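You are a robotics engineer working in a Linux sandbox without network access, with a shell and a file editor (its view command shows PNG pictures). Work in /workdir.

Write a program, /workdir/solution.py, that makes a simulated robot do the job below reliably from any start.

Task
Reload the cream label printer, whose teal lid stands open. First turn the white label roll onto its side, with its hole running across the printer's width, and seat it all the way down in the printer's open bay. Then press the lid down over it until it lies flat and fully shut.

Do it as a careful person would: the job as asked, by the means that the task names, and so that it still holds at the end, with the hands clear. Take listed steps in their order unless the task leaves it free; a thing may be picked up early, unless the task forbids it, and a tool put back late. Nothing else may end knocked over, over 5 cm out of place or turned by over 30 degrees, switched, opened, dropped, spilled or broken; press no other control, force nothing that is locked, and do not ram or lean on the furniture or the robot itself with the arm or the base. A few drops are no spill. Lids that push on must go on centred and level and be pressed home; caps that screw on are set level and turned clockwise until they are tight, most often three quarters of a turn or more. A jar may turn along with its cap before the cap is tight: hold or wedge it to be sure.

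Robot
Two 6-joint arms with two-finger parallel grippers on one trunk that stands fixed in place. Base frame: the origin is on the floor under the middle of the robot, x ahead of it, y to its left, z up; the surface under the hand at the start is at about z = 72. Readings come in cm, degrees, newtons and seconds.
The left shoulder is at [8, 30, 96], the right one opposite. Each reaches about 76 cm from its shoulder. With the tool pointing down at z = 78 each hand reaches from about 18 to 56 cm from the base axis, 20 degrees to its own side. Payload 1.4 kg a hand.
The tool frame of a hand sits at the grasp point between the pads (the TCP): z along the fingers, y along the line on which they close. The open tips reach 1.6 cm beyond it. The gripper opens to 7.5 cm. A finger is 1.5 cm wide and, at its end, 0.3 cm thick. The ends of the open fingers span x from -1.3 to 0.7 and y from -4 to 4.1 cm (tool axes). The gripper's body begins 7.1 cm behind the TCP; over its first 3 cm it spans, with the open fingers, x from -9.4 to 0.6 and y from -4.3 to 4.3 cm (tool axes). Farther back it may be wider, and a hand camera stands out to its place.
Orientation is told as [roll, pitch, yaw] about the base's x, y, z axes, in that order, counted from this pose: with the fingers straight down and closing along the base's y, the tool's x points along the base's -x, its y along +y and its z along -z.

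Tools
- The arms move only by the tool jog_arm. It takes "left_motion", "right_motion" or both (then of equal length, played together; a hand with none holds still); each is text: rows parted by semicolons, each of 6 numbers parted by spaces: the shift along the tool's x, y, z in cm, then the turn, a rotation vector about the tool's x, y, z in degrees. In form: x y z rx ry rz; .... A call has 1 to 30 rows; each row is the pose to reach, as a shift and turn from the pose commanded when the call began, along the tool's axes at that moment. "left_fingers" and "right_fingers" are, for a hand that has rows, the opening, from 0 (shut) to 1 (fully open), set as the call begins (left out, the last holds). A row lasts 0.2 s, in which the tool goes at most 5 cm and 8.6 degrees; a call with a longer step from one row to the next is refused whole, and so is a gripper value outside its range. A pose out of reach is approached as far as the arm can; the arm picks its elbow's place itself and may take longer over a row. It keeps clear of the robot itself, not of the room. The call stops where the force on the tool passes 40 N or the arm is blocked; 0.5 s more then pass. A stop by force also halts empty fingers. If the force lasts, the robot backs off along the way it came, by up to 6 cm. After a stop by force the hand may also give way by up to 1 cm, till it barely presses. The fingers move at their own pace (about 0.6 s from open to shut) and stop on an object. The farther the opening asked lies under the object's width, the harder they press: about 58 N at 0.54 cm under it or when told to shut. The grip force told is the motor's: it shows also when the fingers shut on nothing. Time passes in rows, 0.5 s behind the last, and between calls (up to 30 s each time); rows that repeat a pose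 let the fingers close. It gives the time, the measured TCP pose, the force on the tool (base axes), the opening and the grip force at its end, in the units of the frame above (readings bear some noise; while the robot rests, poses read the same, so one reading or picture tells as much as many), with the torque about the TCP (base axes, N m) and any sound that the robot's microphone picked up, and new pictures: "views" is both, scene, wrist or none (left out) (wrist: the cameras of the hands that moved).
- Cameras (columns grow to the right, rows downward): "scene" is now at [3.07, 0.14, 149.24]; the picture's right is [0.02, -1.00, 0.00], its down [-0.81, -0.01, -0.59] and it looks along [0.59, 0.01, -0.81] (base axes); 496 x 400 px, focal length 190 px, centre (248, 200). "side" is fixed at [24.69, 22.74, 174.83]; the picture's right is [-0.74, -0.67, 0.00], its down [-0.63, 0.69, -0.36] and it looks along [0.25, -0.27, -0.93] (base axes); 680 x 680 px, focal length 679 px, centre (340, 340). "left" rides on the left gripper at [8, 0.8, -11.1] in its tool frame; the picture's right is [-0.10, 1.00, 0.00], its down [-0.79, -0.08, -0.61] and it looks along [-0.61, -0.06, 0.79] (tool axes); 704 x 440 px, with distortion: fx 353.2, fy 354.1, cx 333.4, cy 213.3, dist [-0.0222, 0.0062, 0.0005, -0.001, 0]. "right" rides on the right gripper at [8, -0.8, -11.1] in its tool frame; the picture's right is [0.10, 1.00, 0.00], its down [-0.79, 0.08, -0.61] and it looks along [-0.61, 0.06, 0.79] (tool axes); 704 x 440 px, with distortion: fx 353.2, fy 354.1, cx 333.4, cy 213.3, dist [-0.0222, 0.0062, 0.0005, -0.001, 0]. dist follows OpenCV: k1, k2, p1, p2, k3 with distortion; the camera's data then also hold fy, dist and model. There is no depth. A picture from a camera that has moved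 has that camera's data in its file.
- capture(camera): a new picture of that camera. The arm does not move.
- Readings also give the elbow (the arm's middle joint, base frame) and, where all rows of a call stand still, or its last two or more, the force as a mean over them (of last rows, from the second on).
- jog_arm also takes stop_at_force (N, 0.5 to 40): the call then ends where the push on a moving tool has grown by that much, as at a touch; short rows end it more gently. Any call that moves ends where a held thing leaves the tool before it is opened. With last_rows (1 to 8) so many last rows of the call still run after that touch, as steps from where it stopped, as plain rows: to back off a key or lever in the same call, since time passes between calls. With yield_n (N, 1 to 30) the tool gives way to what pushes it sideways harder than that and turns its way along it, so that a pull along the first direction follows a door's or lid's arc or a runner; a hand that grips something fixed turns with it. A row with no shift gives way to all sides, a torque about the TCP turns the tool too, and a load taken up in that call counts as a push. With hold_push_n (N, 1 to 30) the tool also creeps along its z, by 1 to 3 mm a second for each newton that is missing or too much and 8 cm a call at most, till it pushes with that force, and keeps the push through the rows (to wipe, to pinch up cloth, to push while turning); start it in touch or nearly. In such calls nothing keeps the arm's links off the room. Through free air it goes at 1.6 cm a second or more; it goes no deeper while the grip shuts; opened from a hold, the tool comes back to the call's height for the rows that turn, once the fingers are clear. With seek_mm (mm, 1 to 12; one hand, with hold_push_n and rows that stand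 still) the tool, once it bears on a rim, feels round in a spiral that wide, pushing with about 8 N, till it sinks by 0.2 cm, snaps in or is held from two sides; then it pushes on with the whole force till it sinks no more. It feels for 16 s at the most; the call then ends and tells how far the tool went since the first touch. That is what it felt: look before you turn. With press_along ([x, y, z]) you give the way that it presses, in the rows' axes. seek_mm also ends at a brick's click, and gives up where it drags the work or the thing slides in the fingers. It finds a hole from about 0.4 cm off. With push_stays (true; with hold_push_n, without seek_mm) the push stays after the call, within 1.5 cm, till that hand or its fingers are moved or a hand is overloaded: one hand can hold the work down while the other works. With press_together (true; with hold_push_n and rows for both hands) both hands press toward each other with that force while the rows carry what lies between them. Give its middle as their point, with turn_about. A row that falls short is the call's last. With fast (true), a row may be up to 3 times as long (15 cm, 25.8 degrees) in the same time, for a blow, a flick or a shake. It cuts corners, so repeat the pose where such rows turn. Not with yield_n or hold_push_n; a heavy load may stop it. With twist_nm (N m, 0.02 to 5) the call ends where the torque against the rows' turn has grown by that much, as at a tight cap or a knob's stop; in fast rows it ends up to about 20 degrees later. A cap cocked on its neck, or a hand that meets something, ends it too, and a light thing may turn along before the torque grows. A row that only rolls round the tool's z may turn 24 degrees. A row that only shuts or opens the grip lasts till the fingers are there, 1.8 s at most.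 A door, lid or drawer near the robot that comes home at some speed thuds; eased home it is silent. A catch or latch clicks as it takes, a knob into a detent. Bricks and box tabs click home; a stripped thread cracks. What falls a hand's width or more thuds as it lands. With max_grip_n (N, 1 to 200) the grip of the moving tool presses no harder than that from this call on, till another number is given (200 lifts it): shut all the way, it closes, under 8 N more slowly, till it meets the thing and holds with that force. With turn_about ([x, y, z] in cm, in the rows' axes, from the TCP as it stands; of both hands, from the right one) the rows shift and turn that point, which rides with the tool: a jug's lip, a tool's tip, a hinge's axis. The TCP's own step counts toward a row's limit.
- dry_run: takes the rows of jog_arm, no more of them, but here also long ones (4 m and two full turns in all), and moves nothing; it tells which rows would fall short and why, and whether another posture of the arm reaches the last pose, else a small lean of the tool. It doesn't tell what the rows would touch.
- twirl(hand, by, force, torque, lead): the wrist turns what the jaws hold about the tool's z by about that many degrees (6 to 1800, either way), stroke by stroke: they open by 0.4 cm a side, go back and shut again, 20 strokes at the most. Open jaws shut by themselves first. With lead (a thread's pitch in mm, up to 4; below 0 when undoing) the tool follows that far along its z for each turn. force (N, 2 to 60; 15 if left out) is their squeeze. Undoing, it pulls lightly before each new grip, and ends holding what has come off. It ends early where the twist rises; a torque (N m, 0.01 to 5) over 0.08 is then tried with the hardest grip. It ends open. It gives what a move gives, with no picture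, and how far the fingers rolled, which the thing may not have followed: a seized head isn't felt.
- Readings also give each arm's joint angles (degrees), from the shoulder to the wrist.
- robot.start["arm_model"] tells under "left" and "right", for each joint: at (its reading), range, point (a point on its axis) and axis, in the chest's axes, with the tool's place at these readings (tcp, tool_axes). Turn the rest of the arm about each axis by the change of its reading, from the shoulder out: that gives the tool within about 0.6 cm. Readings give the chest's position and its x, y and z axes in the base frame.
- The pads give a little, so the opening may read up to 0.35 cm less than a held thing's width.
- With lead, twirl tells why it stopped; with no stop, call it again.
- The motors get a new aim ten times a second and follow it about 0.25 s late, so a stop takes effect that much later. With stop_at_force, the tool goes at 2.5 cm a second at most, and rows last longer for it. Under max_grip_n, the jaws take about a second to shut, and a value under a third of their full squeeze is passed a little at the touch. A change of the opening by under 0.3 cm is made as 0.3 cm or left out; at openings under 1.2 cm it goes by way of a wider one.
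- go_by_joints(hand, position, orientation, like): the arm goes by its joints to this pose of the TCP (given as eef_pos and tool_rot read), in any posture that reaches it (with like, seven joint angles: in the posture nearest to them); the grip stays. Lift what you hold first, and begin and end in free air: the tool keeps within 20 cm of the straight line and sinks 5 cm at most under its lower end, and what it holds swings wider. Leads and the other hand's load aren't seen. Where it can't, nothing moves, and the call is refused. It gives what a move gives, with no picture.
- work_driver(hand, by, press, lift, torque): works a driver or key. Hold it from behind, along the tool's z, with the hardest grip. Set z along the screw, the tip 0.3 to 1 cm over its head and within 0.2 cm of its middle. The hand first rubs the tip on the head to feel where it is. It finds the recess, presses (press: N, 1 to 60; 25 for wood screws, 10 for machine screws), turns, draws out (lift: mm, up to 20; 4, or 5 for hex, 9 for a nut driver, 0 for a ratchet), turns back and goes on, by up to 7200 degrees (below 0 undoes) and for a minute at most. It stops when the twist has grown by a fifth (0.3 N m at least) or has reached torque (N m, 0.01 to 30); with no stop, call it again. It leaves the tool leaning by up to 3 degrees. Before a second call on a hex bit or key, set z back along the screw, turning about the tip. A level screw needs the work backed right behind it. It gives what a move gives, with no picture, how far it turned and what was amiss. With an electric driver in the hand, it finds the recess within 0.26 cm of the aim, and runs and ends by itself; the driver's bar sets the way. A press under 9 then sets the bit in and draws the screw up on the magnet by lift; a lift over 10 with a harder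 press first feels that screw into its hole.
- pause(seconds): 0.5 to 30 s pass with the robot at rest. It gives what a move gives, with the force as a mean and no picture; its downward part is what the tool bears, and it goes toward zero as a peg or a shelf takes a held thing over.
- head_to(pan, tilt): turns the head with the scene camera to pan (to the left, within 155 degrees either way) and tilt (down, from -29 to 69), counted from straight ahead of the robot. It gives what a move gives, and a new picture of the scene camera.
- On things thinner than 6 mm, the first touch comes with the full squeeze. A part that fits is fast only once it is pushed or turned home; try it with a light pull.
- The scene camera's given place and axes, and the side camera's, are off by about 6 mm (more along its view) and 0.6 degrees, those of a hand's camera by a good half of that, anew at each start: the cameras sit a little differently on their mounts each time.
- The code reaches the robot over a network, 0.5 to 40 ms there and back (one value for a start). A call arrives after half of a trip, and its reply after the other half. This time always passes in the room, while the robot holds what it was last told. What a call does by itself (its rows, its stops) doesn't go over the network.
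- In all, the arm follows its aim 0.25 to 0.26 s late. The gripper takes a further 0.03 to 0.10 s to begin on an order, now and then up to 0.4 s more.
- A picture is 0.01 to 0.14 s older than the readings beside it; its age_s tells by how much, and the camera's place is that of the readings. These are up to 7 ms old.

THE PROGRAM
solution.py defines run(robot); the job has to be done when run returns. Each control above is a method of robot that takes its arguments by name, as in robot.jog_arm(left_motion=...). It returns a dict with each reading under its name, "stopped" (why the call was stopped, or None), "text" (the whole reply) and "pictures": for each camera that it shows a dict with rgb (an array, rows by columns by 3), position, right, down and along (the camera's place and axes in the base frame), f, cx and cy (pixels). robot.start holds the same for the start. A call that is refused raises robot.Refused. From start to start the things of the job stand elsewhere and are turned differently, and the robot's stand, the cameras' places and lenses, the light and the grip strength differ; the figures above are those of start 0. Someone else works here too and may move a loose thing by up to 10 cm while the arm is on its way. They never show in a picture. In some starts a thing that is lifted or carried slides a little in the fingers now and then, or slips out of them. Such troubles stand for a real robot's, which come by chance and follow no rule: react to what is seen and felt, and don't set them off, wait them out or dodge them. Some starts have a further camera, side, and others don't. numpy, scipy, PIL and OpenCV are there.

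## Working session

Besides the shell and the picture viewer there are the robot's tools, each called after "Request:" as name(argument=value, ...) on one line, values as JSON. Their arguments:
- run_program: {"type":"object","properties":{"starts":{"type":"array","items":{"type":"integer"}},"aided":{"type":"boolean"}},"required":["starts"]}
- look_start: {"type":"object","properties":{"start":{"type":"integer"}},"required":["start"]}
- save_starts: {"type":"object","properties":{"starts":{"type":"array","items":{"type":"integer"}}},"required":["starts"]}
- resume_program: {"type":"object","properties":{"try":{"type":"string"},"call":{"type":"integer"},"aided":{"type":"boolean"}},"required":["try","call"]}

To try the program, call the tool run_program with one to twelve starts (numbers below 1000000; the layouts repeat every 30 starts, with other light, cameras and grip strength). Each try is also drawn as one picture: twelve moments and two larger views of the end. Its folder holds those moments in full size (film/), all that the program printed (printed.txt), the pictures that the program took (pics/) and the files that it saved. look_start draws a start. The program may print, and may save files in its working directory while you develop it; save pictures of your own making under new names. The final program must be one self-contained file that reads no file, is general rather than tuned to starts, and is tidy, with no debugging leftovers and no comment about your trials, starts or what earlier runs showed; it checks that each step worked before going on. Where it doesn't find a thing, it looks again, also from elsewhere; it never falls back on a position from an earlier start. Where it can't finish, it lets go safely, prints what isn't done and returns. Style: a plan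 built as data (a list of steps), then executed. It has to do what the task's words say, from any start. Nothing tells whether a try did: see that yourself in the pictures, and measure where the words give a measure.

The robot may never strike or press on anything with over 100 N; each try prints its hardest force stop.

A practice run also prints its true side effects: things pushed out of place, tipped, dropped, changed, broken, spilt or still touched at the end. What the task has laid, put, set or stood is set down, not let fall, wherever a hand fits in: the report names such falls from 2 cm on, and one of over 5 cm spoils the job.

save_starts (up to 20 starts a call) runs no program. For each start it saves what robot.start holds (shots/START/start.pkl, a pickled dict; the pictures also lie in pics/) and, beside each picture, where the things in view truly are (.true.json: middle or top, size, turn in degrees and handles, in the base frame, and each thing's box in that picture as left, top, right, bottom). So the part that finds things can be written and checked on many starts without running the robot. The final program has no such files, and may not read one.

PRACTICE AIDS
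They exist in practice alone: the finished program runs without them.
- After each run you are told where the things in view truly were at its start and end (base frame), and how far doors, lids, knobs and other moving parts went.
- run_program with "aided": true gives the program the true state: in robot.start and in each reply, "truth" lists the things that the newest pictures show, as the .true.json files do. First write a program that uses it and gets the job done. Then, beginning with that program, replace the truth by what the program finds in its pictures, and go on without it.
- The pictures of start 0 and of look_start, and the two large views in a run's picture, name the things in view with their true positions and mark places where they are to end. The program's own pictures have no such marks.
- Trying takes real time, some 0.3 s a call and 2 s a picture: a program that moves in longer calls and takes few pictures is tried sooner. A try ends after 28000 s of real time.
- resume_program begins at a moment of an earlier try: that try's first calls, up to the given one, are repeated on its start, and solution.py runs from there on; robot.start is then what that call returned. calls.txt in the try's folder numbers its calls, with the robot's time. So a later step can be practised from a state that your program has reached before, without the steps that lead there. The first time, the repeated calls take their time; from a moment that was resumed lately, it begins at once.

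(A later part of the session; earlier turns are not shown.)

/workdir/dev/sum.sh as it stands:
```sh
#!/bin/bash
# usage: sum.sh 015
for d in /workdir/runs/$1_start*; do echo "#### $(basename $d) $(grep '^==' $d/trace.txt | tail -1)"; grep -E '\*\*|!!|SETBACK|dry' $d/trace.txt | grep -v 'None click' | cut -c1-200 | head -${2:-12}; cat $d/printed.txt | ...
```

Request:
run_program(starts=[12,13,14,15,16,17,18,19,20,21], aided=true)

```text
start 12: the program ran to its end; ended at 149 s after 134 calls; force stops 0; side effects: none; picture: runs/016_start12/film.png
truly, at the start (base frame, cm): label roll middle [34.1, -8.2, 75.6], turned 62.0 degrees; roll bay top [51.5, 12.0, 73.2], turned -90.0 degrees; printer lid middle [62.5, 12.0, 87.9], turned to 100.0 degrees (shut 0.0, open 100.0); scrubbing brush middle [55.7, 28.0, 76.2], turned 0.0 degrees; sponge middle [54.0, 38.0, 73.6]; label printer middle [46.0, 12.0, 76.2], turned -90.0 degrees; label printer cord middle [59.2, 25.6, 76.9]; print button middle [39.8, 7.8, 81.4], slid to -0.0 (shut 0.0, open 0.3); pulp punnet middle [60.0, -27.0, 75.2], turned -92.0 degrees; lot card middle [35.0, -50.0, 72.0], turned -90.0 degrees; sweet potato middle [60.0, -41.1, 74.2], turned 6.0 degrees; stamp drawer middle [36.8, -32.0, 59.3], slid to 0.0 (shut 0.0, open 38.0); sweet potato middle [60.0, -47.6, 74.3], turned 2.0 degrees; red cull tub middle [59.5, -8.0, 78.0], turned -90.0 degrees; spray bottle middle [70.0, 39.0, 85.5], turned -90.0 degrees; label drawer middle [36.8, 14.5, 59.3], slid to 0.0 (shut 0.0, open 38.0)
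truly, at the end (base frame, cm): label roll middle [51.5, 12.0, 77.2], turned 0.0 degrees; roll bay top [51.5, 12.0, 73.2], turned -90.0 degrees; printer lid middle [51.5, 12.0, 82.6], turned to -0.0 degrees (shut 0.0, open 100.0); lot card middle [35.0, -50.0, 72.0], turned -90.0 degrees; sponge middle [54.0, 38.0, 73.6]; scrubbing brush middle [55.7, 28.0, 76.2], turned 0.0 degrees; print button middle [39.8, 7.8, 81.4], slid to -0.0 (shut 0.0, open 0.3); label printer cord middle [59.2, 25.6, 76.9]; label printer middle [46.0, 12.0, 76.2], turned -90.0 degrees; sweet potato middle [60.0, -41.1, 74.2], turned 6.0 degrees; sweet potato middle [60.0, -47.6, 74.3], turned 2.0 degrees; pulp punnet middle [60.0, -27.0, 75.2], turned -92.0 degrees; stamp drawer middle [36.8, -32.0, 59.3], slid to 0.0 (shut 0.0, open 38.0); sweet potato middle [60.0, -53.9, 74.3], turned -2.0 degrees; spray bottle trigger middle [70.0, 42.7, 94.5], turned to -0.0 degrees (shut 0.0, open 20.0); spray bottle middle [70.0, 39.0, 85.5], turned -90.0 degrees
truly, parts that move: printer lid turns from 0 (shut) to 100 (open) degrees: 100 at the start, -0 to 100 on the way, -0 at the end; print button slides from 0 (shut) to 3 (open) mm: -0 at the start, -0 to -0 on the way, -0 at the end; stamp drawer slides from 0 (shut) to 380 (open) mm: 0 at the start, 0 to 0 on the way, 0 at the end; label drawer slides from 0 (shut) to 380 (open) mm: 0 at the start, 0 to 0 on the way, 0 at the end; spray bottle trigger turns from 0 (shut) to 20 (open) degrees: -0 at the start, -0 to -0 on the way, -0 at the end; start button slides from 0 (shut) to 3 (open) mm: -0 at the start, -0 to -0 on the way, -0 at the end
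The roll is seated and the lid is shut.

start 13: the program ran to its end; ended at 157 s after 142 calls; force stops 0; side effects: none; picture: runs/016_start13/film.png
truly, at the start (base frame, cm): label roll middle [34.5, -10.1, 75.6], turned 64.0 degrees; roll bay top [51.5, 12.0, 73.2], turned -90.0 degrees; printer lid middle [62.5, 12.0, 87.9], turned to 100.0 degrees (shut 0.0, open 100.0); scrubbing brush middle [55.7, 28.0, 76.2], turned 0.0 degrees; sponge middle [54.0, 38.0, 73.6]; label printer middle [46.0, 12.0, 76.2], turned -90.0 degrees; label printer cord middle [59.2, 25.6, 76.9]; print button middle [39.8, 7.8, 81.4], slid to -0.0 (shut 0.0, open 0.3); pulp punnet middle [60.0, -27.0, 75.2], turned -92.0 degrees; lot card middle [35.0, -50.0, 72.0], turned -90.0 degrees; sweet potato middle [60.0, -41.1, 74.2], turned 6.0 degrees; sweet potato middle [60.0, -47.6, 74.3], turned 2.0 degrees; stamp drawer middle [36.8, -32.0, 59.3], slid to 0.0 (shut 0.0, open 38.0); red cull tub middle [59.5, -8.0, 78.0], turned -90.0 degrees; spray bottle middle [70.0, 39.0, 85.5], turned -90.0 degrees; label drawer middle [36.8, 14.5, 59.3], slid to 0.0 (shut 0.0, open 38.0)
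truly, at the end (base frame, cm): label roll middle [51.5, 12.1, 77.2], turned 0.0 degrees; roll bay top [51.5, 12.0, 73.2], turned -90.0 degrees; printer lid middle [51.5, 12.0, 82.6], turned to -0.0 degrees (shut 0.0, open 100.0); lot card middle [35.0, -50.0, 72.0], turned -90.0 degrees; sponge middle [54.0, 38.0, 73.6]; scrubbing brush middle [55.7, 28.0, 76.2], turned 0.0 degrees; print button middle [39.8, 7.8, 81.4], slid to -0.0 (shut 0.0, open 0.3); label printer cord middle [59.2, 25.6, 76.9]; label printer middle [46.0, 12.0, 76.2], turned -90.0 degrees; sweet potato middle [60.0, -41.1, 74.2], turned 6.0 degrees; pulp punnet middle [60.0, -27.0, 75.2], turned -92.0 degrees; sweet potato middle [60.0, -47.6, 74.3], turned 2.0 degrees; stamp drawer middle [36.8, -32.0, 59.3], slid to 0.0 (shut 0.0, open 38.0); sweet potato middle [60.0, -53.9, 74.3], turned -2.0 degrees; spray bottle trigger middle [70.0, 42.7, 94.5], turned to -0.0 degrees (shut 0.0, open 20.0); spray bottle middle [70.0, 39.0, 85.5], turned -90.0 degrees
truly, parts that move: printer lid turns from 0 (shut) to 100 (open) degrees: 100 at the start, -0 to 100 on the way, -0 at the end; print button slides from 0 (shut) to 3 (open) mm: -0 at the start, -0 to -0 on the way, -0 at the end; stamp drawer slides from 0 (shut) to 380 (open) mm: 0 at the start, 0 to 0 on the way, 0 at the end; label drawer slides from 0 (shut) to 380 (open) mm: 0 at the start, 0 to 0 on the way, 0 at the end; spray bottle trigger turns from 0 (shut) to 20 (open) degrees: -0 at the start, -0 to -0 on the way, -0 at the end
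Could not take the roll by its wall: a finger came down on the roll.
The roll is seated and the lid is shut.

start 14: the program ran to its end; ended at 142 s after 130 calls; force stops 0; side effects: none; picture: runs/016_start14/film.png
truly, at the start (base frame, cm): label roll middle [30.1, -21.6, 75.6], turned -145.0 degrees; roll bay top [51.5, 12.0, 73.2], turned -90.0 degrees; printer lid middle [62.5, 12.0, 87.9], turned to 100.0 degrees (shut 0.0, open 100.0); scrubbing brush middle [55.7, 28.0, 76.2], turned 0.0 degrees; sponge middle [54.0, 38.0, 73.6]; label printer middle [46.0, 12.0, 76.2], turned -90.0 degrees; label printer cord middle [59.2, 25.6, 76.9]; print button middle [39.8, 7.8, 81.4], slid to -0.0 (shut 0.0, open 0.3); pulp punnet middle [60.0, -27.0, 75.2], turned -92.0 degrees; lot card middle [35.0, -50.0, 72.0], turned -90.0 degrees; sweet potato middle [60.0, -41.1, 74.2], turned 6.0 degrees; stamp drawer middle [36.8, -32.0, 59.3], slid to 0.0 (shut 0.0, open 38.0); sweet potato middle [60.0, -47.6, 74.3], turned 2.0 degrees; red cull tub middle [59.5, -8.0, 78.0], turned -90.0 degrees; spray bottle middle [70.0, 39.0, 85.5], turned -90.0 degrees; label drawer middle [36.8, 14.5, 59.3], slid to 0.0 (shut 0.0, open 38.0)
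truly, at the end (base frame, cm): label roll middle [51.5, 12.0, 77.2], turned 180.0 degrees; roll bay top [51.5, 12.0, 73.2], turned -90.0 degrees; printer lid middle [51.5, 12.0, 82.6], turned to -0.0 degrees (shut 0.0, open 100.0); lot card middle [35.0, -50.0, 72.0], turned -90.0 degrees; sponge middle [54.0, 38.0, 73.6]; scrubbing brush middle [55.7, 28.0, 76.2], turned 0.0 degrees; print button middle [39.8, 7.8, 81.4], slid to -0.0 (shut 0.0, open 0.3); label printer cord middle [59.2, 25.6, 76.9]; label printer middle [46.0, 12.0, 76.2], turned -90.0 degrees; sweet potato middle [60.0, -41.1, 74.2], turned 6.0 degrees; sweet potato middle [60.0, -47.6, 74.3], turned 2.0 degrees; pulp punnet middle [60.0, -27.0, 75.2], turned -92.0 degrees; stamp drawer middle [36.8, -32.0, 59.3], slid to 0.0 (shut 0.0, open 38.0); sweet potato middle [60.0, -53.9, 74.3], turned -2.0 degrees; spray bottle trigger middle [70.0, 42.7, 94.5], turned to -0.0 degrees (shut 0.0, open 20.0); spray bottle middle [70.0, 39.0, 85.5], turned -90.0 degrees
truly, parts that move: printer lid turns from 0 (shut) to 100 (open) degrees: 100 at the start, -0 to 100 on the way, -0 at the end; print button slides from 0 (shut) to 3 (open) mm: -0 at the start, -0 to -0 on the way, -0 at the end; stamp drawer slides from 0 (shut) to 380 (open) mm: 0 at the start, 0 to 0 on the way, 0 at the end; label drawer slides from 0 (shut) to 380 (open) mm: 0 at the start, 0 to 0 on the way, 0 at the end; spray bottle trigger turns from 0 (shut) to 20 (open) degrees: -0 at the start, -0 to -0 on the way, -0 at the end
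The roll is seated and the lid is shut.

start 15: the program ran to its end; ended at 167 s after 148 calls; force stops 0; side effects: none; picture: runs/016_start15/film.png
truly, at the start (base frame, cm): label roll middle [32.6, -4.9, 75.6], turned -9.0 degrees; roll bay top [56.5, 12.0, 73.2], turned -90.0 degrees; printer lid middle [67.5, 12.0, 87.9], turned to 100.0 degrees (shut 0.0, open 100.0); print button middle [44.8, 7.8, 81.4], slid to -0.0 (shut 0.0, open 0.3); scrubbing brush middle [60.7, 28.0, 76.2], turned 0.0 degrees; label printer middle [51.0, 12.0, 76.2], turned -90.0 degrees; sponge middle [59.0, 38.0, 73.6]; lot card middle [40.0, -50.0, 72.0], turned -90.0 degrees; label printer cord middle [64.2, 25.6, 76.9]; pulp punnet middle [65.0, -27.0, 75.2], turned -92.0 degrees; stamp drawer middle [41.8, -32.0, 59.3], slid to 0.0 (shut 0.0, open 38.0); sweet potato middle [65.0, -41.1, 74.2], turned 6.0 degrees; sweet potato middle [65.0, -47.6, 74.3], turned 2.0 degrees; label drawer middle [41.8, 14.5, 59.3], slid to 0.0 (shut 0.0, open 38.0); red cull tub middle [64.5, -8.0, 78.0], turned -90.0 degrees; spray bottle middle [75.0, 39.0, 85.5], turned -90.0 degrees
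truly, at the end (base frame, cm): label roll middle [56.5, 12.1, 77.2], turned 0.0 degrees; roll bay top [56.5, 12.0, 73.2], turned -90.0 degrees; printer lid middle [56.5, 12.0, 82.6], turned to -0.0 degrees (shut 0.0, open 100.0); lot card middle [40.0, -50.0, 72.0], turned -90.0 degrees; sponge middle [59.0, 38.0, 73.6]; print button middle [44.8, 7.8, 81.4], slid to -0.0 (shut 0.0, open 0.3); scrubbing brush middle [60.7, 28.0, 76.2], turned 0.0 degrees; label printer middle [51.0, 12.0, 76.2], turned -90.0 degrees; stamp drawer middle [41.8, -32.0, 59.3], slid to 0.0 (shut 0.0, open 38.0); label printer cord middle [64.2, 25.6, 76.9]; sweet potato middle [65.0, -41.1, 74.2], turned 6.0 degrees; sweet potato middle [65.0, -47.6, 74.3], turned 2.0 degrees; pulp punnet middle [65.0, -27.0, 75.2], turned -92.0 degrees; sweet potato middle [65.0, -53.9, 74.3], turned -2.0 degrees; label drawer middle [41.8, 14.5, 59.3], slid to 0.0 (shut 0.0, open 38.0); spray bottle trigger middle [75.0, 42.7, 94.5], turned to -0.0 degrees (shut 0.0, open 20.0)
truly, parts that move: printer lid turns from 0 (shut) to 100 (open) degrees: 100 at the start, -0 to 100 on the way, -0 at the end; print button slides from 0 (shut) to 3 (open) mm: -0 at the start, -0 to -0 on the way, -0 at the end; stamp drawer slides from 0 (shut) to 380 (open) mm: 0 at the start, 0 to 0 on the way, 0 at the end; label drawer slides from 0 (shut) to 380 (open) mm: 0 at the start, 0 to 0 on the way, 0 at the end; spray bottle trigger turns from 0 (shut) to 20 (open) degrees: -0 at the start, -0 to -0 on the way, -0 at the end
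Could not take the roll by its wall: a finger came down on the roll.
The roll is seated and the lid is shut.

start 16: the program ran to its end; ended at 148 s after 136 calls; force stops 0; side effects: none; picture: runs/016_start16/film.png
truly, at the start (base frame, cm): label roll middle [32.1, -22.5, 75.6], turned 33.0 degrees; roll bay top [46.5, 7.0, 73.2], turned -90.0 degrees; printer lid middle [57.5, 7.0, 87.9], turned to 100.0 degrees (shut 0.0, open 100.0); scrubbing brush middle [50.7, 23.0, 76.2], turned 0.0 degrees; sponge middle [49.0, 33.0, 73.6]; label printer cord middle [54.2, 20.6, 76.9]; pulp punnet middle [55.0, -32.0, 75.2], turned -92.0 degrees; red cull tub middle [54.5, -13.0, 78.0], turned -90.0 degrees; sweet potato middle [55.0, -46.1, 74.2], turned 6.0 degrees; label printer middle [41.0, 7.0, 76.2], turned -90.0 degrees; spray bottle middle [65.0, 34.0, 85.5], turned -90.0 degrees; spray bottle trigger middle [65.0, 37.7, 94.5], turned to -0.0 degrees (shut 0.0, open 20.0); print button middle [34.8, 2.8, 81.4], slid to -0.0 (shut 0.0, open 0.3); label printer plug middle [65.0, 21.0, 74.1], turned -90.0 degrees; sweet potato middle [55.0, -52.6, 74.3], turned 2.0 degrees; lot card middle [30.0, -55.0, 72.0], turned -90.0 degrees
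truly, at the end (base frame, cm): label roll middle [46.9, 7.1, 77.2], turned 1.0 degrees; roll bay top [46.5, 7.0, 73.2], turned -90.0 degrees; printer lid middle [46.5, 7.0, 82.6], turned to -0.0 degrees (shut 0.0, open 100.0); sponge middle [49.0, 33.0, 73.6]; scrubbing brush middle [50.7, 23.0, 76.2], turned 0.0 degrees; lot card middle [30.0, -55.0, 72.0], turned -90.0 degrees; pulp punnet middle [55.0, -32.0, 75.2], turned -92.0 degrees; sweet potato middle [55.0, -46.1, 74.2], turned 6.0 degrees; label printer cord middle [54.2, 20.6, 76.9]; spray bottle trigger middle [65.0, 37.7, 94.5], turned to -0.0 degrees (shut 0.0, open 20.0); sweet potato middle [55.0, -52.6, 74.3], turned 2.0 degrees; spray bottle middle [65.0, 34.0, 85.5], turned -90.0 degrees; label printer middle [41.0, 7.0, 76.2], turned -90.0 degrees; print button middle [34.8, 2.8, 81.4], slid to -0.0 (shut 0.0, open 0.3); red cull tub middle [54.5, -13.0, 78.0], turned -90.0 degrees; sweet potato middle [55.0, -58.9, 74.3], turned -2.0 degrees
truly, parts that move: printer lid turns from 0 (shut) to 100 (open) degrees: 100 at the start, -0 to 100 on the way, -0 at the end; spray bottle trigger turns from 0 (shut) to 20 (open) degrees: -0 at the start, -0 to -0 on the way, -0 at the end; print button slides from 0 (shut) to 3 (open) mm: -0 at the start, -0 to -0 on the way, -0 at the end; label drawer slides from 0 (shut) to 380 (open) mm: 0 at the start, 0 to 0 on the way, 0 at the end; start button slides from 0 (shut) to 3 (open) mm: -0 at the start, -0 to -0 on the way, -0 at the end; jog button slides from 0 (shut) to 3 (open) mm: -0 at the start, -0 to -0 on the way, -0 at the end; count reset button slides from 0 (shut) to 3 (open) mm: -0 at the start, -0 to -0 on the way, -0 at the end;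 stop button slides from 0 (shut) to 3 (open) mm: -0 at the start, -0 to -0 on the way, -0 at the end
The roll is seated and the lid is shut.

start 17: the program ran to its end; ended at 142 s after 121 calls; force stops 0; side effects: none; picture: runs/016_start17/film.png
truly, at the start (base frame, cm): label roll middle [33.4, -11.0, 75.6], turned -150.0 degrees; roll bay top [46.5, 7.0, 73.2], turned -90.0 degrees; printer lid middle [57.5, 7.0, 87.9], turned to 100.0 degrees (shut 0.0, open 100.0); sponge middle [49.0, 33.0, 73.6]; scrubbing brush middle [50.7, 23.0, 76.2], turned 0.0 degrees; label printer cord middle [54.2, 20.6, 76.9]; pulp punnet middle [55.0, -32.0, 75.2], turned -92.0 degrees; red cull tub middle [54.5, -13.0, 78.0], turned -90.0 degrees; label printer middle [41.0, 7.0, 76.2], turned -90.0 degrees; sweet potato middle [55.0, -46.1, 74.2], turned 6.0 degrees; spray bottle middle [65.0, 34.0, 85.5], turned -90.0 degrees; print button middle [34.8, 2.8, 81.4], slid to -0.0 (shut 0.0, open 0.3); label printer plug middle [65.0, 21.0, 74.1], turned -90.0 degrees; sweet potato middle [55.0, -52.6, 74.3], turned 2.0 degrees; lot card middle [30.0, -55.0, 72.0], turned -90.0 degrees; sweet potato middle [55.0, -58.9, 74.3], turned -2.0 degrees
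truly, at the end (base frame, cm): label roll middle [46.1, 6.8, 77.2], turned 179.0 degrees; roll bay top [46.5, 7.0, 73.2], turned -90.0 degrees; printer lid middle [46.5, 7.0, 82.6], turned to -0.0 degrees (shut 0.0, open 100.0); sponge middle [49.0, 33.0, 73.6]; scrubbing brush middle [50.7, 23.0, 76.2], turned 0.0 degrees; lot card middle [30.0, -55.0, 72.0], turned -90.0 degrees; pulp punnet middle [55.0, -32.0, 75.2], turned -92.0 degrees; sweet potato middle [55.0, -46.1, 74.2], turned 6.0 degrees; label printer cord middle [54.2, 20.6, 76.9]; spray bottle trigger middle [65.0, 37.7, 94.5], turned to -0.0 degrees (shut 0.0, open 20.0); sweet potato middle [55.0, -52.6, 74.3], turned 2.0 degrees; spray bottle middle [65.0, 34.0, 85.5], turned -90.0 degrees; label printer middle [41.0, 7.0, 76.2], turned -90.0 degrees; print button middle [34.8, 2.8, 81.4], slid to -0.0 (shut 0.0, open 0.3); red cull tub middle [54.5, -13.0, 78.0], turned -90.0 degrees; sweet potato middle [55.0, -58.9, 74.3], turned -2.0 degrees
truly, parts that move: printer lid turns from 0 (shut) to 100 (open) degrees: 100 at the start, -0 to 100 on the way, -0 at the end; print button slides from 0 (shut) to 3 (open) mm: -0 at the start, -0 to -0 on the way, -0 at the end; stop button slides from 0 (shut) to 3 (open) mm: -0 at the start, -0 to -0 on the way, -0 at the end; start button slides from 0 (shut) to 3 (open) mm: -0 at the start, -0 to -0 on the way, -0 at the end; jog button slides from 0 (shut) to 3 (open) mm: -0 at the start, -0 to -0 on the way, -0 at the end; count reset button slides from 0 (shut) to 3 (open) mm: -0 at the start, -0 to -0 on the way, -0 at the end; spray bottle trigger turns from 0 (shut) to 20 (open) degrees: -0 at the start, -0 to -0 on the way, -0 at the end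; inspection light switch turns from 0 (shut) to 90 (open) degrees: 0 at the start, 0 to 0 on the way, 0 at the end
The roll is seated and the lid is shut.

start 18: the program ran to its end; ended at 163 s after 141 calls; force stops 0; side effects: none; picture: runs/016_start18/film.png
truly, at the start (base frame, cm): label roll middle [26.7, -7.6, 75.6], turned 160.0 degrees; roll bay top [46.5, 7.0, 73.2], turned -90.0 degrees; printer lid middle [57.5, 7.0, 87.9], turned to 100.0 degrees (shut 0.0, open 100.0); sponge middle [49.0, 33.0, 73.6]; scrubbing brush middle [50.7, 23.0, 76.2], turned 0.0 degrees; label printer cord middle [54.2, 20.6, 76.9]; pulp punnet middle [55.0, -32.0, 75.2], turned -92.0 degrees; red cull tub middle [54.5, -13.0, 78.0], turned -90.0 degrees; sweet potato middle [55.0, -46.1, 74.2], turned 6.0 degrees; spray bottle middle [65.0, 34.0, 85.5], turned -90.0 degrees; label printer middle [41.0, 7.0, 76.2], turned -90.0 degrees; spray bottle trigger middle [65.0, 37.7, 94.5], turned to -0.0 degrees (shut 0.0, open 20.0); print button middle [34.8, 2.8, 81.4], slid to -0.0 (shut 0.0, open 0.3); sweet potato middle [55.0, -52.6, 74.3], turned 2.0 degrees; label printer plug middle [65.0, 21.0, 74.1], turned -90.0 degrees; lot card middle [30.0, -55.0, 72.0], turned -90.0 degrees
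truly, at the end (base frame, cm): label roll middle [46.2, 6.8, 77.2], turned 179.0 degrees; roll bay top [46.5, 7.0, 73.2], turned -90.0 degrees; printer lid middle [46.5, 7.0, 82.6], turned to -0.0 degrees (shut 0.0, open 100.0); sponge middle [49.0, 33.0, 73.6]; scrubbing brush middle [50.7, 23.0, 76.2], turned 0.0 degrees; lot card middle [30.0, -55.0, 72.0], turned -90.0 degrees; pulp punnet middle [56.3, -32.2, 75.2], turned -91.0 degrees; sweet potato middle [55.0, -46.1, 74.2], turned 6.0 degrees; label printer cord middle [54.2, 20.6, 76.9]; spray bottle trigger middle [65.0, 37.7, 94.5], turned to -0.0 degrees (shut 0.0, open 20.0); sweet potato middle [55.0, -52.6, 74.3], turned 2.0 degrees; spray bottle middle [65.0, 34.0, 85.5], turned -90.0 degrees; label printer middle [41.0, 7.0, 76.2], turned -90.0 degrees; red cull tub middle [54.5, -13.0, 78.0], turned -90.0 degrees; print button middle [34.8, 2.8, 81.4], slid to -0.0 (shut 0.0, open 0.3); sweet potato middle [55.0, -58.9, 74.3], turned -2.0 degrees
truly, parts that move: printer lid turns from 0 (shut) to 100 (open) degrees: 100 at the start, -0 to 100 on the way, -0 at the end; spray bottle trigger turns from 0 (shut) to 20 (open) degrees: -0 at the start, -0 to -0 on the way, -0 at the end; print button slides from 0 (shut) to 3 (open) mm: -0 at the start, -0 to -0 on the way, -0 at the end; label drawer slides from 0 (shut) to 380 (open) mm: 0 at the start, 0 to 0 on the way, 0 at the end; start button slides from 0 (shut) to 3 (open) mm: -0 at the start, -0 to -0 on the way, -0 at the end; jog button slides from 0 (shut) to 3 (open) mm: -0 at the start, -0 to -0 on the way, -0 at the end; count reset button slides from 0 (shut) to 3 (open) mm: -0 at the start, -0 to -0 on the way, -0 at the end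; stop button slides from 0 (shut) to 3 (open) mm: -0 at the start, -0 to -0 on the way, -0 at the end
The roll is seated and the lid is shut.

start 19: the program ran to its end; ended at 147 s after 125 calls; force stops 0; side effects: none; picture: runs/016_start19/film.png
truly, at the start (base frame, cm): label roll middle [30.0, -3.3, 75.6], turned -151.0 degrees; roll bay top [56.5, 17.0, 73.2], turned -90.0 degrees; printer lid middle [67.5, 17.0, 87.9], turned to 100.0 degrees (shut 0.0, open 100.0); print button middle [44.8, 12.8, 81.4], slid to -0.0 (shut 0.0, open 0.3); label printer middle [51.0, 17.0, 76.2], turned -90.0 degrees; lot card middle [40.0, -45.0, 72.0], turned -90.0 degrees; scrubbing brush middle [60.7, 33.0, 76.2], turned 0.0 degrees; label printer cord middle [64.2, 30.6, 76.9]; sponge middle [59.0, 43.0, 73.6]; sweet potato middle [65.0, -36.1, 74.2], turned 6.0 degrees; stamp drawer middle [41.8, -27.0, 59.3], slid to 0.0 (shut 0.0, open 38.0); pulp punnet middle [65.0, -22.0, 75.2], turned -92.0 degrees; sweet potato middle [65.0, -42.6, 74.3], turned 2.0 degrees; label drawer middle [41.8, 19.5, 59.3], slid to 0.0 (shut 0.0, open 38.0); sweet potato middle [65.0, -48.9, 74.3], turned -2.0 degrees; label printer plug middle [75.0, 31.0, 74.1], turned -90.0 degrees
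truly, at the end (base frame, cm): label roll middle [57.5, 17.0, 77.2], turned 180.0 degrees; roll bay top [56.5, 17.0, 73.2], turned -90.0 degrees; printer lid middle [56.5, 17.0, 82.6], turned to -0.0 degrees (shut 0.0, open 100.0); lot card middle [40.0, -45.0, 72.0], turned -90.0 degrees; print button middle [44.8, 12.8, 81.4], slid to -0.0 (shut 0.0, open 0.3); label printer middle [51.0, 17.0, 76.2], turned -90.0 degrees; scrubbing brush middle [60.7, 33.0, 76.2], turned 0.0 degrees; sponge middle [59.0, 43.0, 73.6]; label printer cord middle [64.2, 30.6, 76.9]; sweet potato middle [65.0, -36.1, 74.2], turned 6.0 degrees; sweet potato middle [65.0, -42.6, 74.3], turned 2.0 degrees; stamp drawer middle [41.8, -27.0, 59.3], slid to 0.0 (shut 0.0, open 38.0); sweet potato middle [65.0, -48.9, 74.3], turned -2.0 degrees; label drawer middle [41.8, 19.5, 59.3], slid to 0.0 (shut 0.0, open 38.0); pulp punnet middle [65.0, -22.0, 75.2], turned -92.0 degrees; spray bottle trigger middle [75.0, 47.7, 94.5], turned to -0.0 degrees (shut 0.0, open 20.0)
truly, parts that move: printer lid turns from 0 (shut) to 100 (open) degrees: 100 at the start, -0 to 100 on the way, -0 at the end; print button slides from 0 (shut) to 3 (open) mm: -0 at the start, -0 to -0 on the way, -0 at the end; stamp drawer slides from 0 (shut) to 380 (open) mm: 0 at the start, 0 to 0 on the way, 0 at the end; label drawer slides from 0 (shut) to 380 (open) mm: 0 at the start, 0 to 0 on the way, 0 at the end; spray bottle trigger turns from 0 (shut) to 20 (open) degrees: -0 at the start, -0 to -0 on the way, -0 at the end
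The roll is seated and the lid is shut.

start 20: the program ran to its end; ended at 148 s after 129 calls; force stops 0; side effects: none; picture: runs/016_start20/film.png
truly, at the start (base frame, cm): label roll middle [35.7, -3.3, 75.6], turned -21.0 degrees; roll bay top [51.5, 12.0, 73.2], turned -90.0 degrees; printer lid middle [62.5, 12.0, 87.9], turned to 100.0 degrees (shut 0.0, open 100.0); scrubbing brush middle [55.7, 28.0, 76.2], turned 0.0 degrees; sponge middle [54.0, 38.0, 73.6]; label printer middle [46.0, 12.0, 76.2], turned -90.0 degrees; label printer cord middle [59.2, 25.6, 76.9]; print button middle [39.8, 7.8, 81.4], slid to -0.0 (shut 0.0, open 0.3); pulp punnet middle [60.0, -27.0, 75.2], turned -92.0 degrees; lot card middle [35.0, -50.0, 72.0], turned -90.0 degrees; sweet potato middle [60.0, -41.1, 74.2], turned 6.0 degrees; stamp drawer middle [36.8, -32.0, 59.3], slid to 0.0 (shut 0.0, open 38.0); sweet potato middle [60.0, -47.6, 74.3], turned 2.0 degrees; red cull tub middle [59.5, -8.0, 78.0], turned -90.0 degrees; spray bottle middle [70.0, 39.0, 85.5], turned -90.0 degrees; label drawer middle [36.8, 14.5, 59.3], slid to 0.0 (shut 0.0, open 38.0)
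truly, at the end (base frame, cm): label roll middle [51.6, 11.9, 77.2], turned 0.0 degrees; roll bay top [51.5, 12.0, 73.2], turned -90.0 degrees; printer lid middle [51.5, 12.0, 82.6], turned to -0.0 degrees (shut 0.0, open 100.0); lot card middle [35.0, -50.0, 72.0], turned -90.0 degrees; sponge middle [54.0, 38.0, 73.6]; scrubbing brush middle [55.7, 28.0, 76.2], turned 0.0 degrees; print button middle [39.8, 7.8, 81.4], slid to -0.0 (shut 0.0, open 0.3); label printer cord middle [59.2, 25.6, 76.9]; label printer middle [46.0, 12.0, 76.2], turned -90.0 degrees; sweet potato middle [60.0, -41.1, 74.2], turned 6.0 degrees; sweet potato middle [60.0, -47.6, 74.3], turned 2.0 degrees; pulp punnet middle [60.0, -27.0, 75.2], turned -92.0 degrees; stamp drawer middle [36.8, -32.0, 59.3], slid to 0.0 (shut 0.0, open 38.0); sweet potato middle [60.0, -53.9, 74.3], turned -2.0 degrees; spray bottle trigger middle [70.0, 42.7, 94.5], turned to -0.0 degrees (shut 0.0, open 20.0); spray bottle middle [70.0, 39.0, 85.5], turned -90.0 degrees
truly, parts that move: printer lid turns from 0 (shut) to 100 (open) degrees: 100 at the start, -0 to 100 on the way, -0 at the end; print button slides from 0 (shut) to 3 (open) mm: -0 at the start, -0 to -0 on the way, -0 at the end; stamp drawer slides from 0 (shut) to 380 (open) mm: 0 at the start, 0 to 0 on the way, 0 at the end; label drawer slides from 0 (shut) to 380 (open) mm: 0 at the start, 0 to 0 on the way, 0 at the end; spray bottle trigger turns from 0 (shut) to 20 (open) degrees: -0 at the start, -0 to -0 on the way, -0 at the end
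The roll is seated and the lid is shut.

start 21: the program ran to its end; ended at 159 s after 140 calls; force stops 0; side effects: none; picture: runs/016_start21/film.png
truly, at the start (base frame, cm): label roll middle [35.9, -13.0, 75.6], turned 152.0 degrees; roll bay top [56.5, 7.0, 73.2], turned -90.0 degrees; printer lid middle [67.5, 7.0, 87.9], turned to 100.0 degrees (shut 0.0, open 100.0); sponge middle [59.0, 33.0, 73.6]; scrubbing brush middle [60.7, 23.0, 76.2], turned 0.0 degrees; label printer cord middle [64.2, 20.6, 76.9]; print button middle [44.8, 2.8, 81.4], slid to -0.0 (shut 0.0, open 0.3); label printer middle [51.0, 7.0, 76.2], turned -90.0 degrees; pulp punnet middle [65.0, -32.0, 75.2], turned -92.0 degrees; lot card middle [40.0, -55.0, 72.0], turned -90.0 degrees; stamp drawer middle [41.8, -37.0, 59.3], slid to 0.0 (shut 0.0, open 38.0); red cull tub middle [64.5, -13.0, 78.0], turned -90.0 degrees; sweet potato middle [65.0, -46.1, 74.2], turned 6.0 degrees; sweet potato middle [65.0, -52.6, 74.3], turned 2.0 degrees; label drawer middle [41.8, 9.5, 59.3], slid to 0.0 (shut 0.0, open 38.0); spray bottle middle [75.0, 34.0, 85.5], turned -90.0 degrees
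truly, at the end (base frame, cm): label roll middle [57.0, 7.2, 77.2], turned 180.0 degrees; roll bay top [56.5, 7.0, 73.2], turned -90.0 degrees; printer lid middle [56.5, 7.0, 82.6], turned to -0.0 degrees (shut 0.0, open 100.0); lot card middle [40.0, -55.0, 72.0], turned -90.0 degrees; sponge middle [59.0, 33.0, 73.6]; scrubbing brush middle [60.7, 23.0, 76.2], turned 0.0 degrees; stamp drawer middle [41.8, -37.0, 59.3], slid to 0.0 (shut 0.0, open 38.0); pulp punnet middle [65.0, -32.0, 75.2], turned -92.0 degrees; print button middle [44.8, 2.8, 81.4], slid to -0.0 (shut 0.0, open 0.3); sweet potato middle [65.0, -46.1, 74.2], turned 6.0 degrees; label printer cord middle [64.2, 20.6, 76.9]; label printer middle [51.0, 7.0, 76.2], turned -90.0 degrees; sweet potato middle [65.0, -52.6, 74.3], turned 2.0 degrees; spray bottle trigger middle [75.0, 37.7, 94.5], turned to -0.0 degrees (shut 0.0, open 20.0); red cull tub middle [64.5, -13.0, 78.0], turned -90.0 degrees; sweet potato middle [65.0, -58.9, 74.3], turned -2.0 degrees
truly, parts that move: printer lid turns from 0 (shut) to 100 (open) degrees: 100 at the start, -0 to 100 on the way, -0 at the end; print button slides from 0 (shut) to 3 (open) mm: -0 at the start, -0 to -0 on the way, -0 at the end; stamp drawer slides from 0 (shut) to 380 (open) mm: 0 at the start, 0 to 0 on the way, 0 at the end; label drawer slides from 0 (shut) to 380 (open) mm: 0 at the start, 0 to 0 on the way, 0 at the end; spray bottle trigger turns from 0 (shut) to 20 (open) degrees: -0 at the start, -0 to -0 on the way, -0 at the end
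The roll is seated and the lid is shut.
```

```bash
cd /workdir; dev/sum.sh 016 | grep -v -E '^(seat|lid|The roll)'; for s in 12 13 14 15 16 17 18 19 20 21; do echo $s $(grep -E 'spot|grip for' runs/016_start$s/trace.txt | sed 's/grip for//' | tr -s ' '); done; sed -n 1,22p runs/016_start13/trace.txt | cut -c1-150;  sed -n 1,22p runs/016_start15/trace.txt | cut -c1-150
```

```text
#### 016_start12 == take the hands away call 133 t 146.0
#### 016_start13 == take the hands away call 141 t 153.8
   SETBACK a finger came down on the roll call 20
   ** slid 43 [ 0.39  0.04  0.08 -1.5   4.72 -0.07]
Could not take the roll by its wall: a finger came down on the roll.
#### 016_start14 == take the hands away call 129 t 139.0
#### 016_start15 == take the hands away call 147 t 163.7
   SETBACK a finger came down on the roll call 19
Could not take the roll by its wall: a finger came down on the roll.
#### 016_start16 == take the hands away call 135 t 144.3
#### 016_start17 == take the hands away call 120 t 138.8
#### 016_start18 == take the hands away call 140 t 159.9
   ** slid 26 [ 0.27 -0.06  0.22 -0.56  2.51 -0.02]
#### 016_start19 == take the hands away call 124 t 144.0
   ** slid 22 [ 0.01  0.32 -0.04 -0.17  0.1  -0.  ]
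#### 016_start20 == take the hands away call 128 t 144.8
   ** slid 69 [ 0.28  0.03 -0.17 -0.03 -0.04 -0.04]
#### 016_start21 == take the hands away call 139 t 155.6
   ** slid 27 [ 0.37  0.03  0.07 -1.59  4.27 -0.03]
   ** slid 74 [ 0.28 -0.01 -0.12  0.03 -0.03  0.01]
   ** slid 76 [ 0.09 -0.    0.47  0.12  0.01  0.15]
12 [35. -8.5 75.6] up ('right', array([ 0., 0., 52.])) spot [-11. -17. 0.] -5 [36.11 -5.07 76. ] -95.69047138920345 ('left', array([ 0., -28., -6.]))
13 [ 34. -11. 75.6] up ('right', array([ 0., 0., 49.])) [34.23 -9.54 75.74] up ('right', array([ 0., 0., 51.])) spot [-11. -17. 0.] -5 [34.11 -5.94 76. ] -96.35886987140972 ('left', array([ 0., -28., -6.]))
14 [ 31. -21. 75.6] up ('right', array([ 0., 0., 35.])) spot [-12. -14.5 0. ] 0 [34.96 -1.57 76. ] -89.94902354358766 ('left', array([ 0., -28., 0.]))
15 [33. -5.5 75.6] up ('right', array([ 0., 0., 57.])) [32.13 -5.02 75.73] up ('right', array([ 0., 0., 59.])) spot [-12. -14.5 0. ] -5 [39.24 -3.18 76. ] -93.91558618149614 ('left', array([ -0., -28., -4.]))
16 [ 32.5 -22.5 75.6] up ('right', array([ 0., 0., 31.])) spot [-13. -17. 0.] 0 [28.8 -9.72 76. ] -85.68492037798131 ('left', array([ 0., -18., 4.]))
17 [ 33.5 -10.5 75.6] up ('right', array([ 0., 0., 50.])) spot [-13. -20. 0.] 0 [ 28.51 -12.43 76. ] -87.44663956217852 ('left', array([ 0., -18., 3.]))
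18 [27. -8.5 75.6] up ('right', array([ 0., 0., 61.])) spot [-11. -17. 0.] 10 [ 29.85 -10.64 76. ] -75.43304186778576 ('left', array([ -0., -18., 15.]))
19 [29. -2.5 75.6] up ('right', array([ 0., 0., 65.])) spot [-11. -17. 0.] 0 [39.33 0.46 76. ] -88.76073092967444 ('left', array([ 0., -28., 1.]))
20 [35.5 -3.5 75.6] up ('right', array([ 0., 0., 57.])) spot [-11. -17. 0.] -10 [34.62 -5.03 76. ] -99.64909120418125 ('left', array([ -0., -28., -10.]))
21 [ 36.5 -12.5 75.6] up ('right', array([ 0., 0., 45.])) spot [-11. -17. 0.] -15 [40.33 -9.86 76. ] -104.47875887219763 ('left', array([ -0., -28., -14.]))
== find the printer call 0 t 0.0
   w 7.49 7.49 twist [0. 0. 0.] [0. 0. 0.]
== find the roll call 1 t 0.0
   grip for [ 34.  -11.   75.6] up ('right', array([ 0.,  0., 49.]))
   locate #0 roll_edges share 0.91 at [34.77 -9.72 75.75] moved [ 0.77  1.28  0.15  0.48 -1.91  0.  ] true [34.5, -10.1, 75.6] 64.0 0
   w 7.49 7.49 twist [0. 0. 0.] [-1.12  1.62  0.01]
== take the roll by its wall call 8 t 8.6
   locate #1 roll_edges share 0.77 at [34.25 -9.6  75.71] moved [-0.06  0.23  0.04  0.11 -0.53  0.  ] true [34.5, -10.1, 75.6] 64.0 0
   lower left -0.07 calls 3 err [0.01 0.02 0.07 0.2  0.15 0.09] lag [-0.17 -0.1  -0.29]
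   locate #2 roll_edges share 0.86 at [34.17 -9.57 75.73] moved [ 0.    0.05  0.03 -0.28  0.51 -0.  ] true [34.5, -10.1, 75.6] 64.0 0
   lower left 0.96 calls 5 err [ 0.15  0.17 -0.96  0.42 -0.3  -0.02] lag [ 0.39  0.56 -1.22]
   SETBACK a finger came down on the roll call 20
   w 7.49 4.8 twist [0. 0. 0.] [-1.25  1.51  0.02]
== find the roll call 21 t 20.6
   grip for [34.23 -9.54 75.74] up ('right', array([ 0.,  0., 51.]))
   locate #3 roll_edges share 0.80 at [34.38 -9.85 75.81] moved [ 0.15 -0.31  0.07  0.37  0.07  0.  ] true [34.5, -10.1, 75.6] 64.0 0
   w 7.49 7.49 twist [0. 0. 0.] [-0.97  1.75  0.02]
== take the roll by its wall call 25 t 23.0
   locate #4 roll_edges share 0.85 at [34.21 -9.62 75.76] moved [-0.18  0.32 -0.04 -0.06  0.04 -0.  ] true [34.5, -10.1, 75.6] 64.0 0
   lower left 0.04 calls 2 err [ 0.02 -0.04 -0.04 -0.07 -0.04 -0.06] lag [-0.26 -0.04 -0.41]
   locate #5 roll_edges share 0.82 at [34.16 -9.57 75.74] moved [-0.06  0.04 -0.02 -0.16 -0.01 -0.  ] true [34.5, -10.1, 75.6] 64.0 0
   lower left 0.09 calls 6 err [ 0.   -0.04 -0.09  0.13 -0.09 -0.05] lag [-0.21 -0.24 -0.54]
== find the printer call 0 t 0.0
   w 7.5 7.5 twist [0. 0. 0.] [0. 0. 0.]
== find the roll call 1 t 0.0
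   grip for [33.  -5.5 75.6] up ('right', array([ 0.,  0., 57.]))
   locate #0 roll_edges share 0.89 at [32.24 -4.78 75.69] moved [-0.76  0.72  0.09  1.04  0.6   0.  ] true [32.6, -4.9, 75.6] -9.0 0
   w 7.5 7.5 twist [0. 0. 0.] [ 1.07  0.55 -0.01]
== take the roll by its wall call 8 t 8.9
   locate #1 roll_edges share 0.85 at [32.17 -4.96 75.64] moved [-0.22  0.07 -0.01  0.23 -0.91  0.01] true [32.6, -4.9, 75.6] -9.0 0
   lower left 0.06 calls 2 err [ 0.09 -0.09 -0.06 -0.1  -0.02  0.1 ] lag [-0.18 -0.18 -0.54]
   locate #2 roll_edges share 0.82 at [32.03 -5.06 75.69] moved [ 0.   -0.06  0.07 -0.32  1.    0.  ] true [32.6, -4.9, 75.6] -9.0 0
   lower left 0.95 calls 5 err [ 0.19  0.13 -0.95  0.4  -0.15 -0.01] lag [ 0.59  0.45 -1.39]
   SETBACK a finger came down on the roll call 19
   w 7.5 4.79 twist [0. 0. 0.] [ 1.09  0.42 -0.01]
== find the roll call 20 t 20.3
   grip for [32.13 -5.02 75.73] up ('right', array([ 0.,  0., 59.]))
   locate #3 roll_edges share 0.91 at [32.41 -5.14 75.71] moved [ 0.29 -0.11 -0.02  0.05  0.08  0.  ] true [32.6, -4.9, 75.6] -9.0 0
   w 7.5 7.5 twist [0. 0. 0.] [ 1.18  0.42 -0.01]
== take the roll by its wall call 24 t 22.8
   locate #4 roll_edges share 0.90 at [32.14 -5.01 75.72] moved [-0.29  0.14  0.01  0.    0.    0.  ] true [32.6, -4.9, 75.6] -9.0 0
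   lower left 0.00 calls 2 err [-0.04 -0.11 -0.    0.01 -0.03  0.17] lag [-0.13 -0.2  -0.37]
   locate #5 roll_edges share 0.86 at [32.17 -5.1  75.69] moved [ 0.03 -0.09 -0.02 -0.02  0.03  0.  ] true [32.6, -4.9, 75.6] -9.0 0
   lower left -0.15 calls 6 err [ 0.12  0.12  0.15  0.53 -0.44 -0.03] lag [ 0.06 -0.17 -0.3 ]
```

```bash
cd /workdir && sed -n 18,26p runs/016_start13/calls.txt; sed -n 8,18p runs/016_start13/jog.txt; grep -n -E '^==' runs/016_start18/trace.txt | head -6; sed -n 16,40p runs/016_start18/jog.txt | cut -c1-150; ls runs/016_start18/film; sed -n 26,50p runs/016_start18/calls.txt | tr '\n' ';'
cat > dev/ex2.py <<'EOF'
import cv2
def run(robot):
    for c in ('right','scene'):
        robot.capture(camera=c)
EOF
cp dev/ex2.py solution.py
```

```text
18 17.2 s jog_arm
19 18.1 s jog_arm
20 19.1 s jog_arm
21 20.6 s jog_arm
22 20.6 s dry_run
23 21.7 s jog_arm
24 23.0 s jog_arm
25 23.0 s capture
26 24.4 s jog_arm
16 right 2 [31.91 -8.21 81.13] lag [-0.05  0.03 -0.15 -0.03  0.29  0.19] F [-0.2, -1.6, 0.8] w 4.8
17 right 2 [31.87 -8.25 80.86] lag [ 0.09  0.17 -0.23  0.31  0.06  0.28] F [-3.6, -3.1, 1.3] w 4.8
18 right 2 [31.9  -8.26 80.84] lag [ 0.18  0.32 -0.56  0.6  -0.19  0.33] F [-4.2, -3.0, 2.2] w 4.8
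19 right 2 [31.9  -8.23 80.82] lag [ 0.28  0.43 -0.89  0.89 -0.4   0.38] F [-1.2, -2.1, 4.7] w 4.8
20 right 2 [31.9  -8.23 80.8 ] lag [ 0.39  0.56 -1.22  1.18 -0.61  0.34] F [-2.5, -2.5, 6.9] w 4.8
21 right 5 [32.2  -7.92 85.05] lag [ 0.1   0.27  0.53  0.94 -0.27  0.24] F [0.0, 0.3, -1.9] w 4.8
23 right 3 [32.34 -7.89 88.46] lag [-0.04  0.24  0.54  0.87 -0.21  0.24] F [0.1, 0.4, -2.1] w 4.8
24 right 4 [ 33.1  -10.9   89.45] lag [-0.14 -0.2   0.29  0.19 -0.1   0.15] F [1.9, 2.1, 0.3] w 7.49
26 right 3 [32.44 -8.43 84.87] lag [-0.27 -0.09 -0.37 -0.23  0.75 -0.04] F [0.0, 0.0, 2.0] w 4.8
28 right 3 [32.01 -8.25 83.24] lag [-0.28 -0.03 -0.45 -0.3   0.7  -0.1 ] F [1.3, 0.7, 1.5] w 4.8
29 right 2 [32.   -8.26 82.5 ] lag [-0.28  0.02 -0.41 -0.35  0.67 -0.15] F [1.0, -0.4, 1.5] w 4.8
1:== find the printer call 0 t 0.0
3:== find the roll call 1 t 0.0
7:== take the roll by its wall call 8 t 8.5
14:== lay the roll on its side call 22 t 25.8
24:== find the bay call 43 t 51.9
28:== check that the roll lies on its side call 47 t 57.2
27 right 17 [ 30.36 -14.81  81.59] lag [ 0.35  0.35  0.89  2.46  2.35 -2.08] F [-1.9, 2.3, -1.1] w 3.07
29 right 2 [ 30.57 -14.73  81.07] lag [ 0.39  0.52  0.91  2.49  2.15 -1.89] F [-2.5, 1.2, -1.3] w 3.07
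30 right 2 [ 30.84 -14.54  80.56] lag [ 0.23  0.52  0.92  2.59  2.22 -1.44] F [-2.4, -1.4, 1.2] w 3.07
31 right 2 [ 30.77 -14.52  79.97] lag [ 0.21  0.57  1.01  2.25  2.19 -1.69] F [-1.1, -0.2, -1.2] w 3.06
32 right 2 [ 30.72 -14.29  79.53] lag [ 0.22  0.38  0.95  2.1   1.85 -1.18] F [-3.0, 2.7, -0.2] w 3.06
33 right 2 [ 30.8  -14.32  79.47] lag [ 0.14  0.3   0.51  1.69  1.78 -1.04] F [-2.2, 2.3, 1.0] w 3.06
34 right 2 [ 30.81 -14.29  79.42] lag [ 0.07  0.18  0.06  1.33  1.14 -0.66] F [-2.0, 1.4, 2.3] w 3.06
35 right 2 [ 30.85 -14.27  79.3 ] lag [-0.03  0.05 -0.32  0.54  0.29 -0.04] F [-1.7, 0.9, 2.8] w 3.06
36 right 4 [ 30.84 -14.32  79.27] lag [-0.02  0.1  -0.29  0.73  0.32 -0.13] F [0.2, -0.4, -1.5] w 4.78
38 right 3 [ 30.77 -14.33  78.56] lag [-0.04  0.07 -0.09  0.52  0.39 -0.24] F [1.1, -1.8, 0.1] w 4.76
40 right 2 [ 30.37 -14.36  78.45] lag [-0.02 -0.   -0.08  0.55  0.19 -0.24] F [0.8, -1.8, 0.4] w 4.76
42 right 6 [ 31.21 -17.15  78.67] lag [-0.1  -0.11 -0.3  -0.1   0.5   0.15] F [-1.2, 2.1, 2.7] w 4.76
43 right 15 [ 33.87 -35.91  92.35] lag [ 0.13 -0.1   0.65 -0.18 -0.78 -0.4 ] F [2.0, 1.0, -0.3] w 4.76
44 left 12 [31.45  6.49 91.73] lag [ 0.11 -0.09 -0.06 -0.   -0.3   0.42] F [-3.0, 2.8, -1.1] w 7.5
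46 left 4 [37.69  6.1  90.12] lag [ 0.08  0.28 -0.4   0.76  0.28 -0.07] F [-0.2, -0.9, 1.8] w 7.5
49 left 10 [ 24.12 -12.1   89.05] lag [-0.3  -0.11 -0.35 -0.01  0.4   0.22] F [-1.9, 6.4, -1.2] w 7.5
51 left 4 [ 29.9 -11.6  85.9] lag [ 0.23 -0.18 -0.38  0.08  0.27 -0.06] F [-0.5, -0.8, -0.8] w 7.5
53 left 3 [ 30.63 -11.92  84.53] lag [ 0.05  0.23 -0.66  0.8   0.78 -0.06] F [0.1, -1.1, 2.0] w 7.5
54 left 2 [ 30.5  -11.69  84.13] lag [ 0.03  0.34 -0.49  0.83  0.57 -0.09] F [-0.2, 1.2, 0.6] w 7.5
55 left 2 [ 30.46 -11.61  84.1 ] lag [ 0.03  0.39 -0.46  0.86  0.47 -0.14] F [0.4, -1.0, 1.1] w 7.5
56 left 2 [ 30.46 -11.61  84.1 ] lag [ 0.02  0.47 -0.46  0.92  0.37 -0.19] F [0.0, -1.5, 0.6] w 7.5
57 left 2 [ 30.3  -11.2   83.73] lag [ 0.17  0.13 -0.09  0.19 -0.09  0.18] F [-1.6, 0.3, 0.5] w 7.5
58 left 2 [ 30.32 -11.23  83.73] lag [ 0.25 -0.05 -0.09 -0.35 -0.25  0.12] F [-0.9, 3.0, 0.6] w 7.5
59 left 2 [ 30.63 -11.66  83.4 ] lag [ 0.03  0.19 -0.46  0.45  0.12  0.14] F [1.6, -1.5, 1.5] w 7.5
60 left 2 [ 30.42 -11.43  83.17] lag [ 0.11  0.07 -0.23  0.32  0.1   0.07] F [-1.4, 2.5, -0.7] w 7.5
00_0s.png
01_1s.png
02_19s.png
03_35s.png
04_52s.png
05_63s.png
06_80s.png
07_94s.png
08_111s.png
09_125s.png
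10_150s.png
11_163s.png
26 30.5 s capture;27 34.7 s jog_arm;28 34.8 s capture;29 36.0 s jog_arm;30 37.0 s jog_arm;31 38.0 s jog_arm;32 38.9 s jog_arm;33 39.9 s jog_arm;34 40.8 s jog_arm;35 41.8 s jog_arm;36 43.8 s jog_arm;37 43.8 s capture;38 45.2 s jog_arm;39 45.2 s capture;40 46.4 s jog_arm;41 46.4 s capture;42 48.4 s jog_arm;43 51.9 s jog_arm;44 54.9 s jog_arm;45 54.9 s capture;46 57.2 s jog_arm;47 57.3 s capture;48 57.7 s dry_run;49 60.3 s jog_arm;50 60.3 s capture;
```

Request:
resume_program(try="016_start13", call=20, aided=true)

```text
start 13: the program ran to its end; ended at 19 s after 2 calls; force stops 0; side effects: label roll is still touched; picture: runs/017_start13/film.png
truly, at the start (base frame, cm): label roll middle [34.5, -10.1, 75.6], turned 64.0 degrees; roll bay top [51.5, 12.0, 73.2], turned -90.0 degrees; printer lid middle [62.5, 12.0, 87.9], turned to 100.0 degrees (shut 0.0, open 100.0); scrubbing brush middle [55.7, 28.0, 76.2], turned 0.0 degrees; sponge middle [54.0, 38.0, 73.6]; label printer middle [46.0, 12.0, 76.2], turned -90.0 degrees; label printer cord middle [59.2, 25.6, 76.9]; print button middle [39.8, 7.8, 81.4], slid to -0.0 (shut 0.0, open 0.3); pulp punnet middle [60.0, -27.0, 75.2], turned -92.0 degrees; lot card middle [35.0, -50.0, 72.0], turned -90.0 degrees; sweet potato middle [60.0, -41.1, 74.2], turned 6.0 degrees; sweet potato middle [60.0, -47.6, 74.3], turned 2.0 degrees; stamp drawer middle [36.8, -32.0, 59.3], slid to 0.0 (shut 0.0, open 38.0); red cull tub middle [59.5, -8.0, 78.0], turned -90.0 degrees; spray bottle middle [70.0, 39.0, 85.5], turned -90.0 degrees; label drawer middle [36.8, 14.5, 59.3], slid to 0.0 (shut 0.0, open 38.0)
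truly, at the end (base frame, cm): label roll middle [34.5, -10.1, 75.6], turned 64.0 degrees; roll bay top [51.5, 12.0, 73.2], turned -90.0 degrees; printer lid middle [62.5, 12.0, 87.9], turned to 100.0 degrees (shut 0.0, open 100.0); print button middle [39.8, 7.8, 81.4], slid to -0.0 (shut 0.0, open 0.3); label printer middle [46.0, 12.0, 76.2], turned -90.0 degrees; sponge middle [54.0, 38.0, 73.6]; red cull tub middle [59.5, -8.0, 78.0], turned -90.0 degrees; scrubbing brush middle [55.7, 28.0, 76.2], turned 0.0 degrees; label printer cord middle [59.2, 25.6, 76.9]; stamp drawer middle [36.8, -32.0, 59.3], slid to 0.0 (shut 0.0, open 38.0); label drawer middle [36.8, 14.5, 59.3], slid to 0.0 (shut 0.0, open 38.0); pulp punnet middle [60.0, -27.0, 75.2], turned -92.0 degrees; spray bottle trigger middle [70.0, 42.7, 94.5], turned to -0.0 degrees (shut 0.0, open 20.0); spray bottle middle [70.0, 39.0, 85.5], turned -90.0 degrees; label printer plug middle [70.0, 26.0, 74.1], turned -90.0 degrees; lot card middle [35.0, -50.0, 72.0], turned -90.0 degrees
truly, parts that move: printer lid turns from 0 (shut) to 100 (open) degrees: 100 at the start, 100 to 100 on the way, 100 at the end; print button slides from 0 (shut) to 3 (open) mm: -0 at the start, -0 to -0 on the way, -0 at the end; stamp drawer slides from 0 (shut) to 380 (open) mm: 0 at the start, 0 to 0 on the way, 0 at the end; label drawer slides from 0 (shut) to 380 (open) mm: 0 at the start, 0 to 0 on the way, 0 at the end; spray bottle trigger turns from 0 (shut) to 20 (open) degrees: -0 at the start, -0 to -0 on the way, -0 at the end
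```

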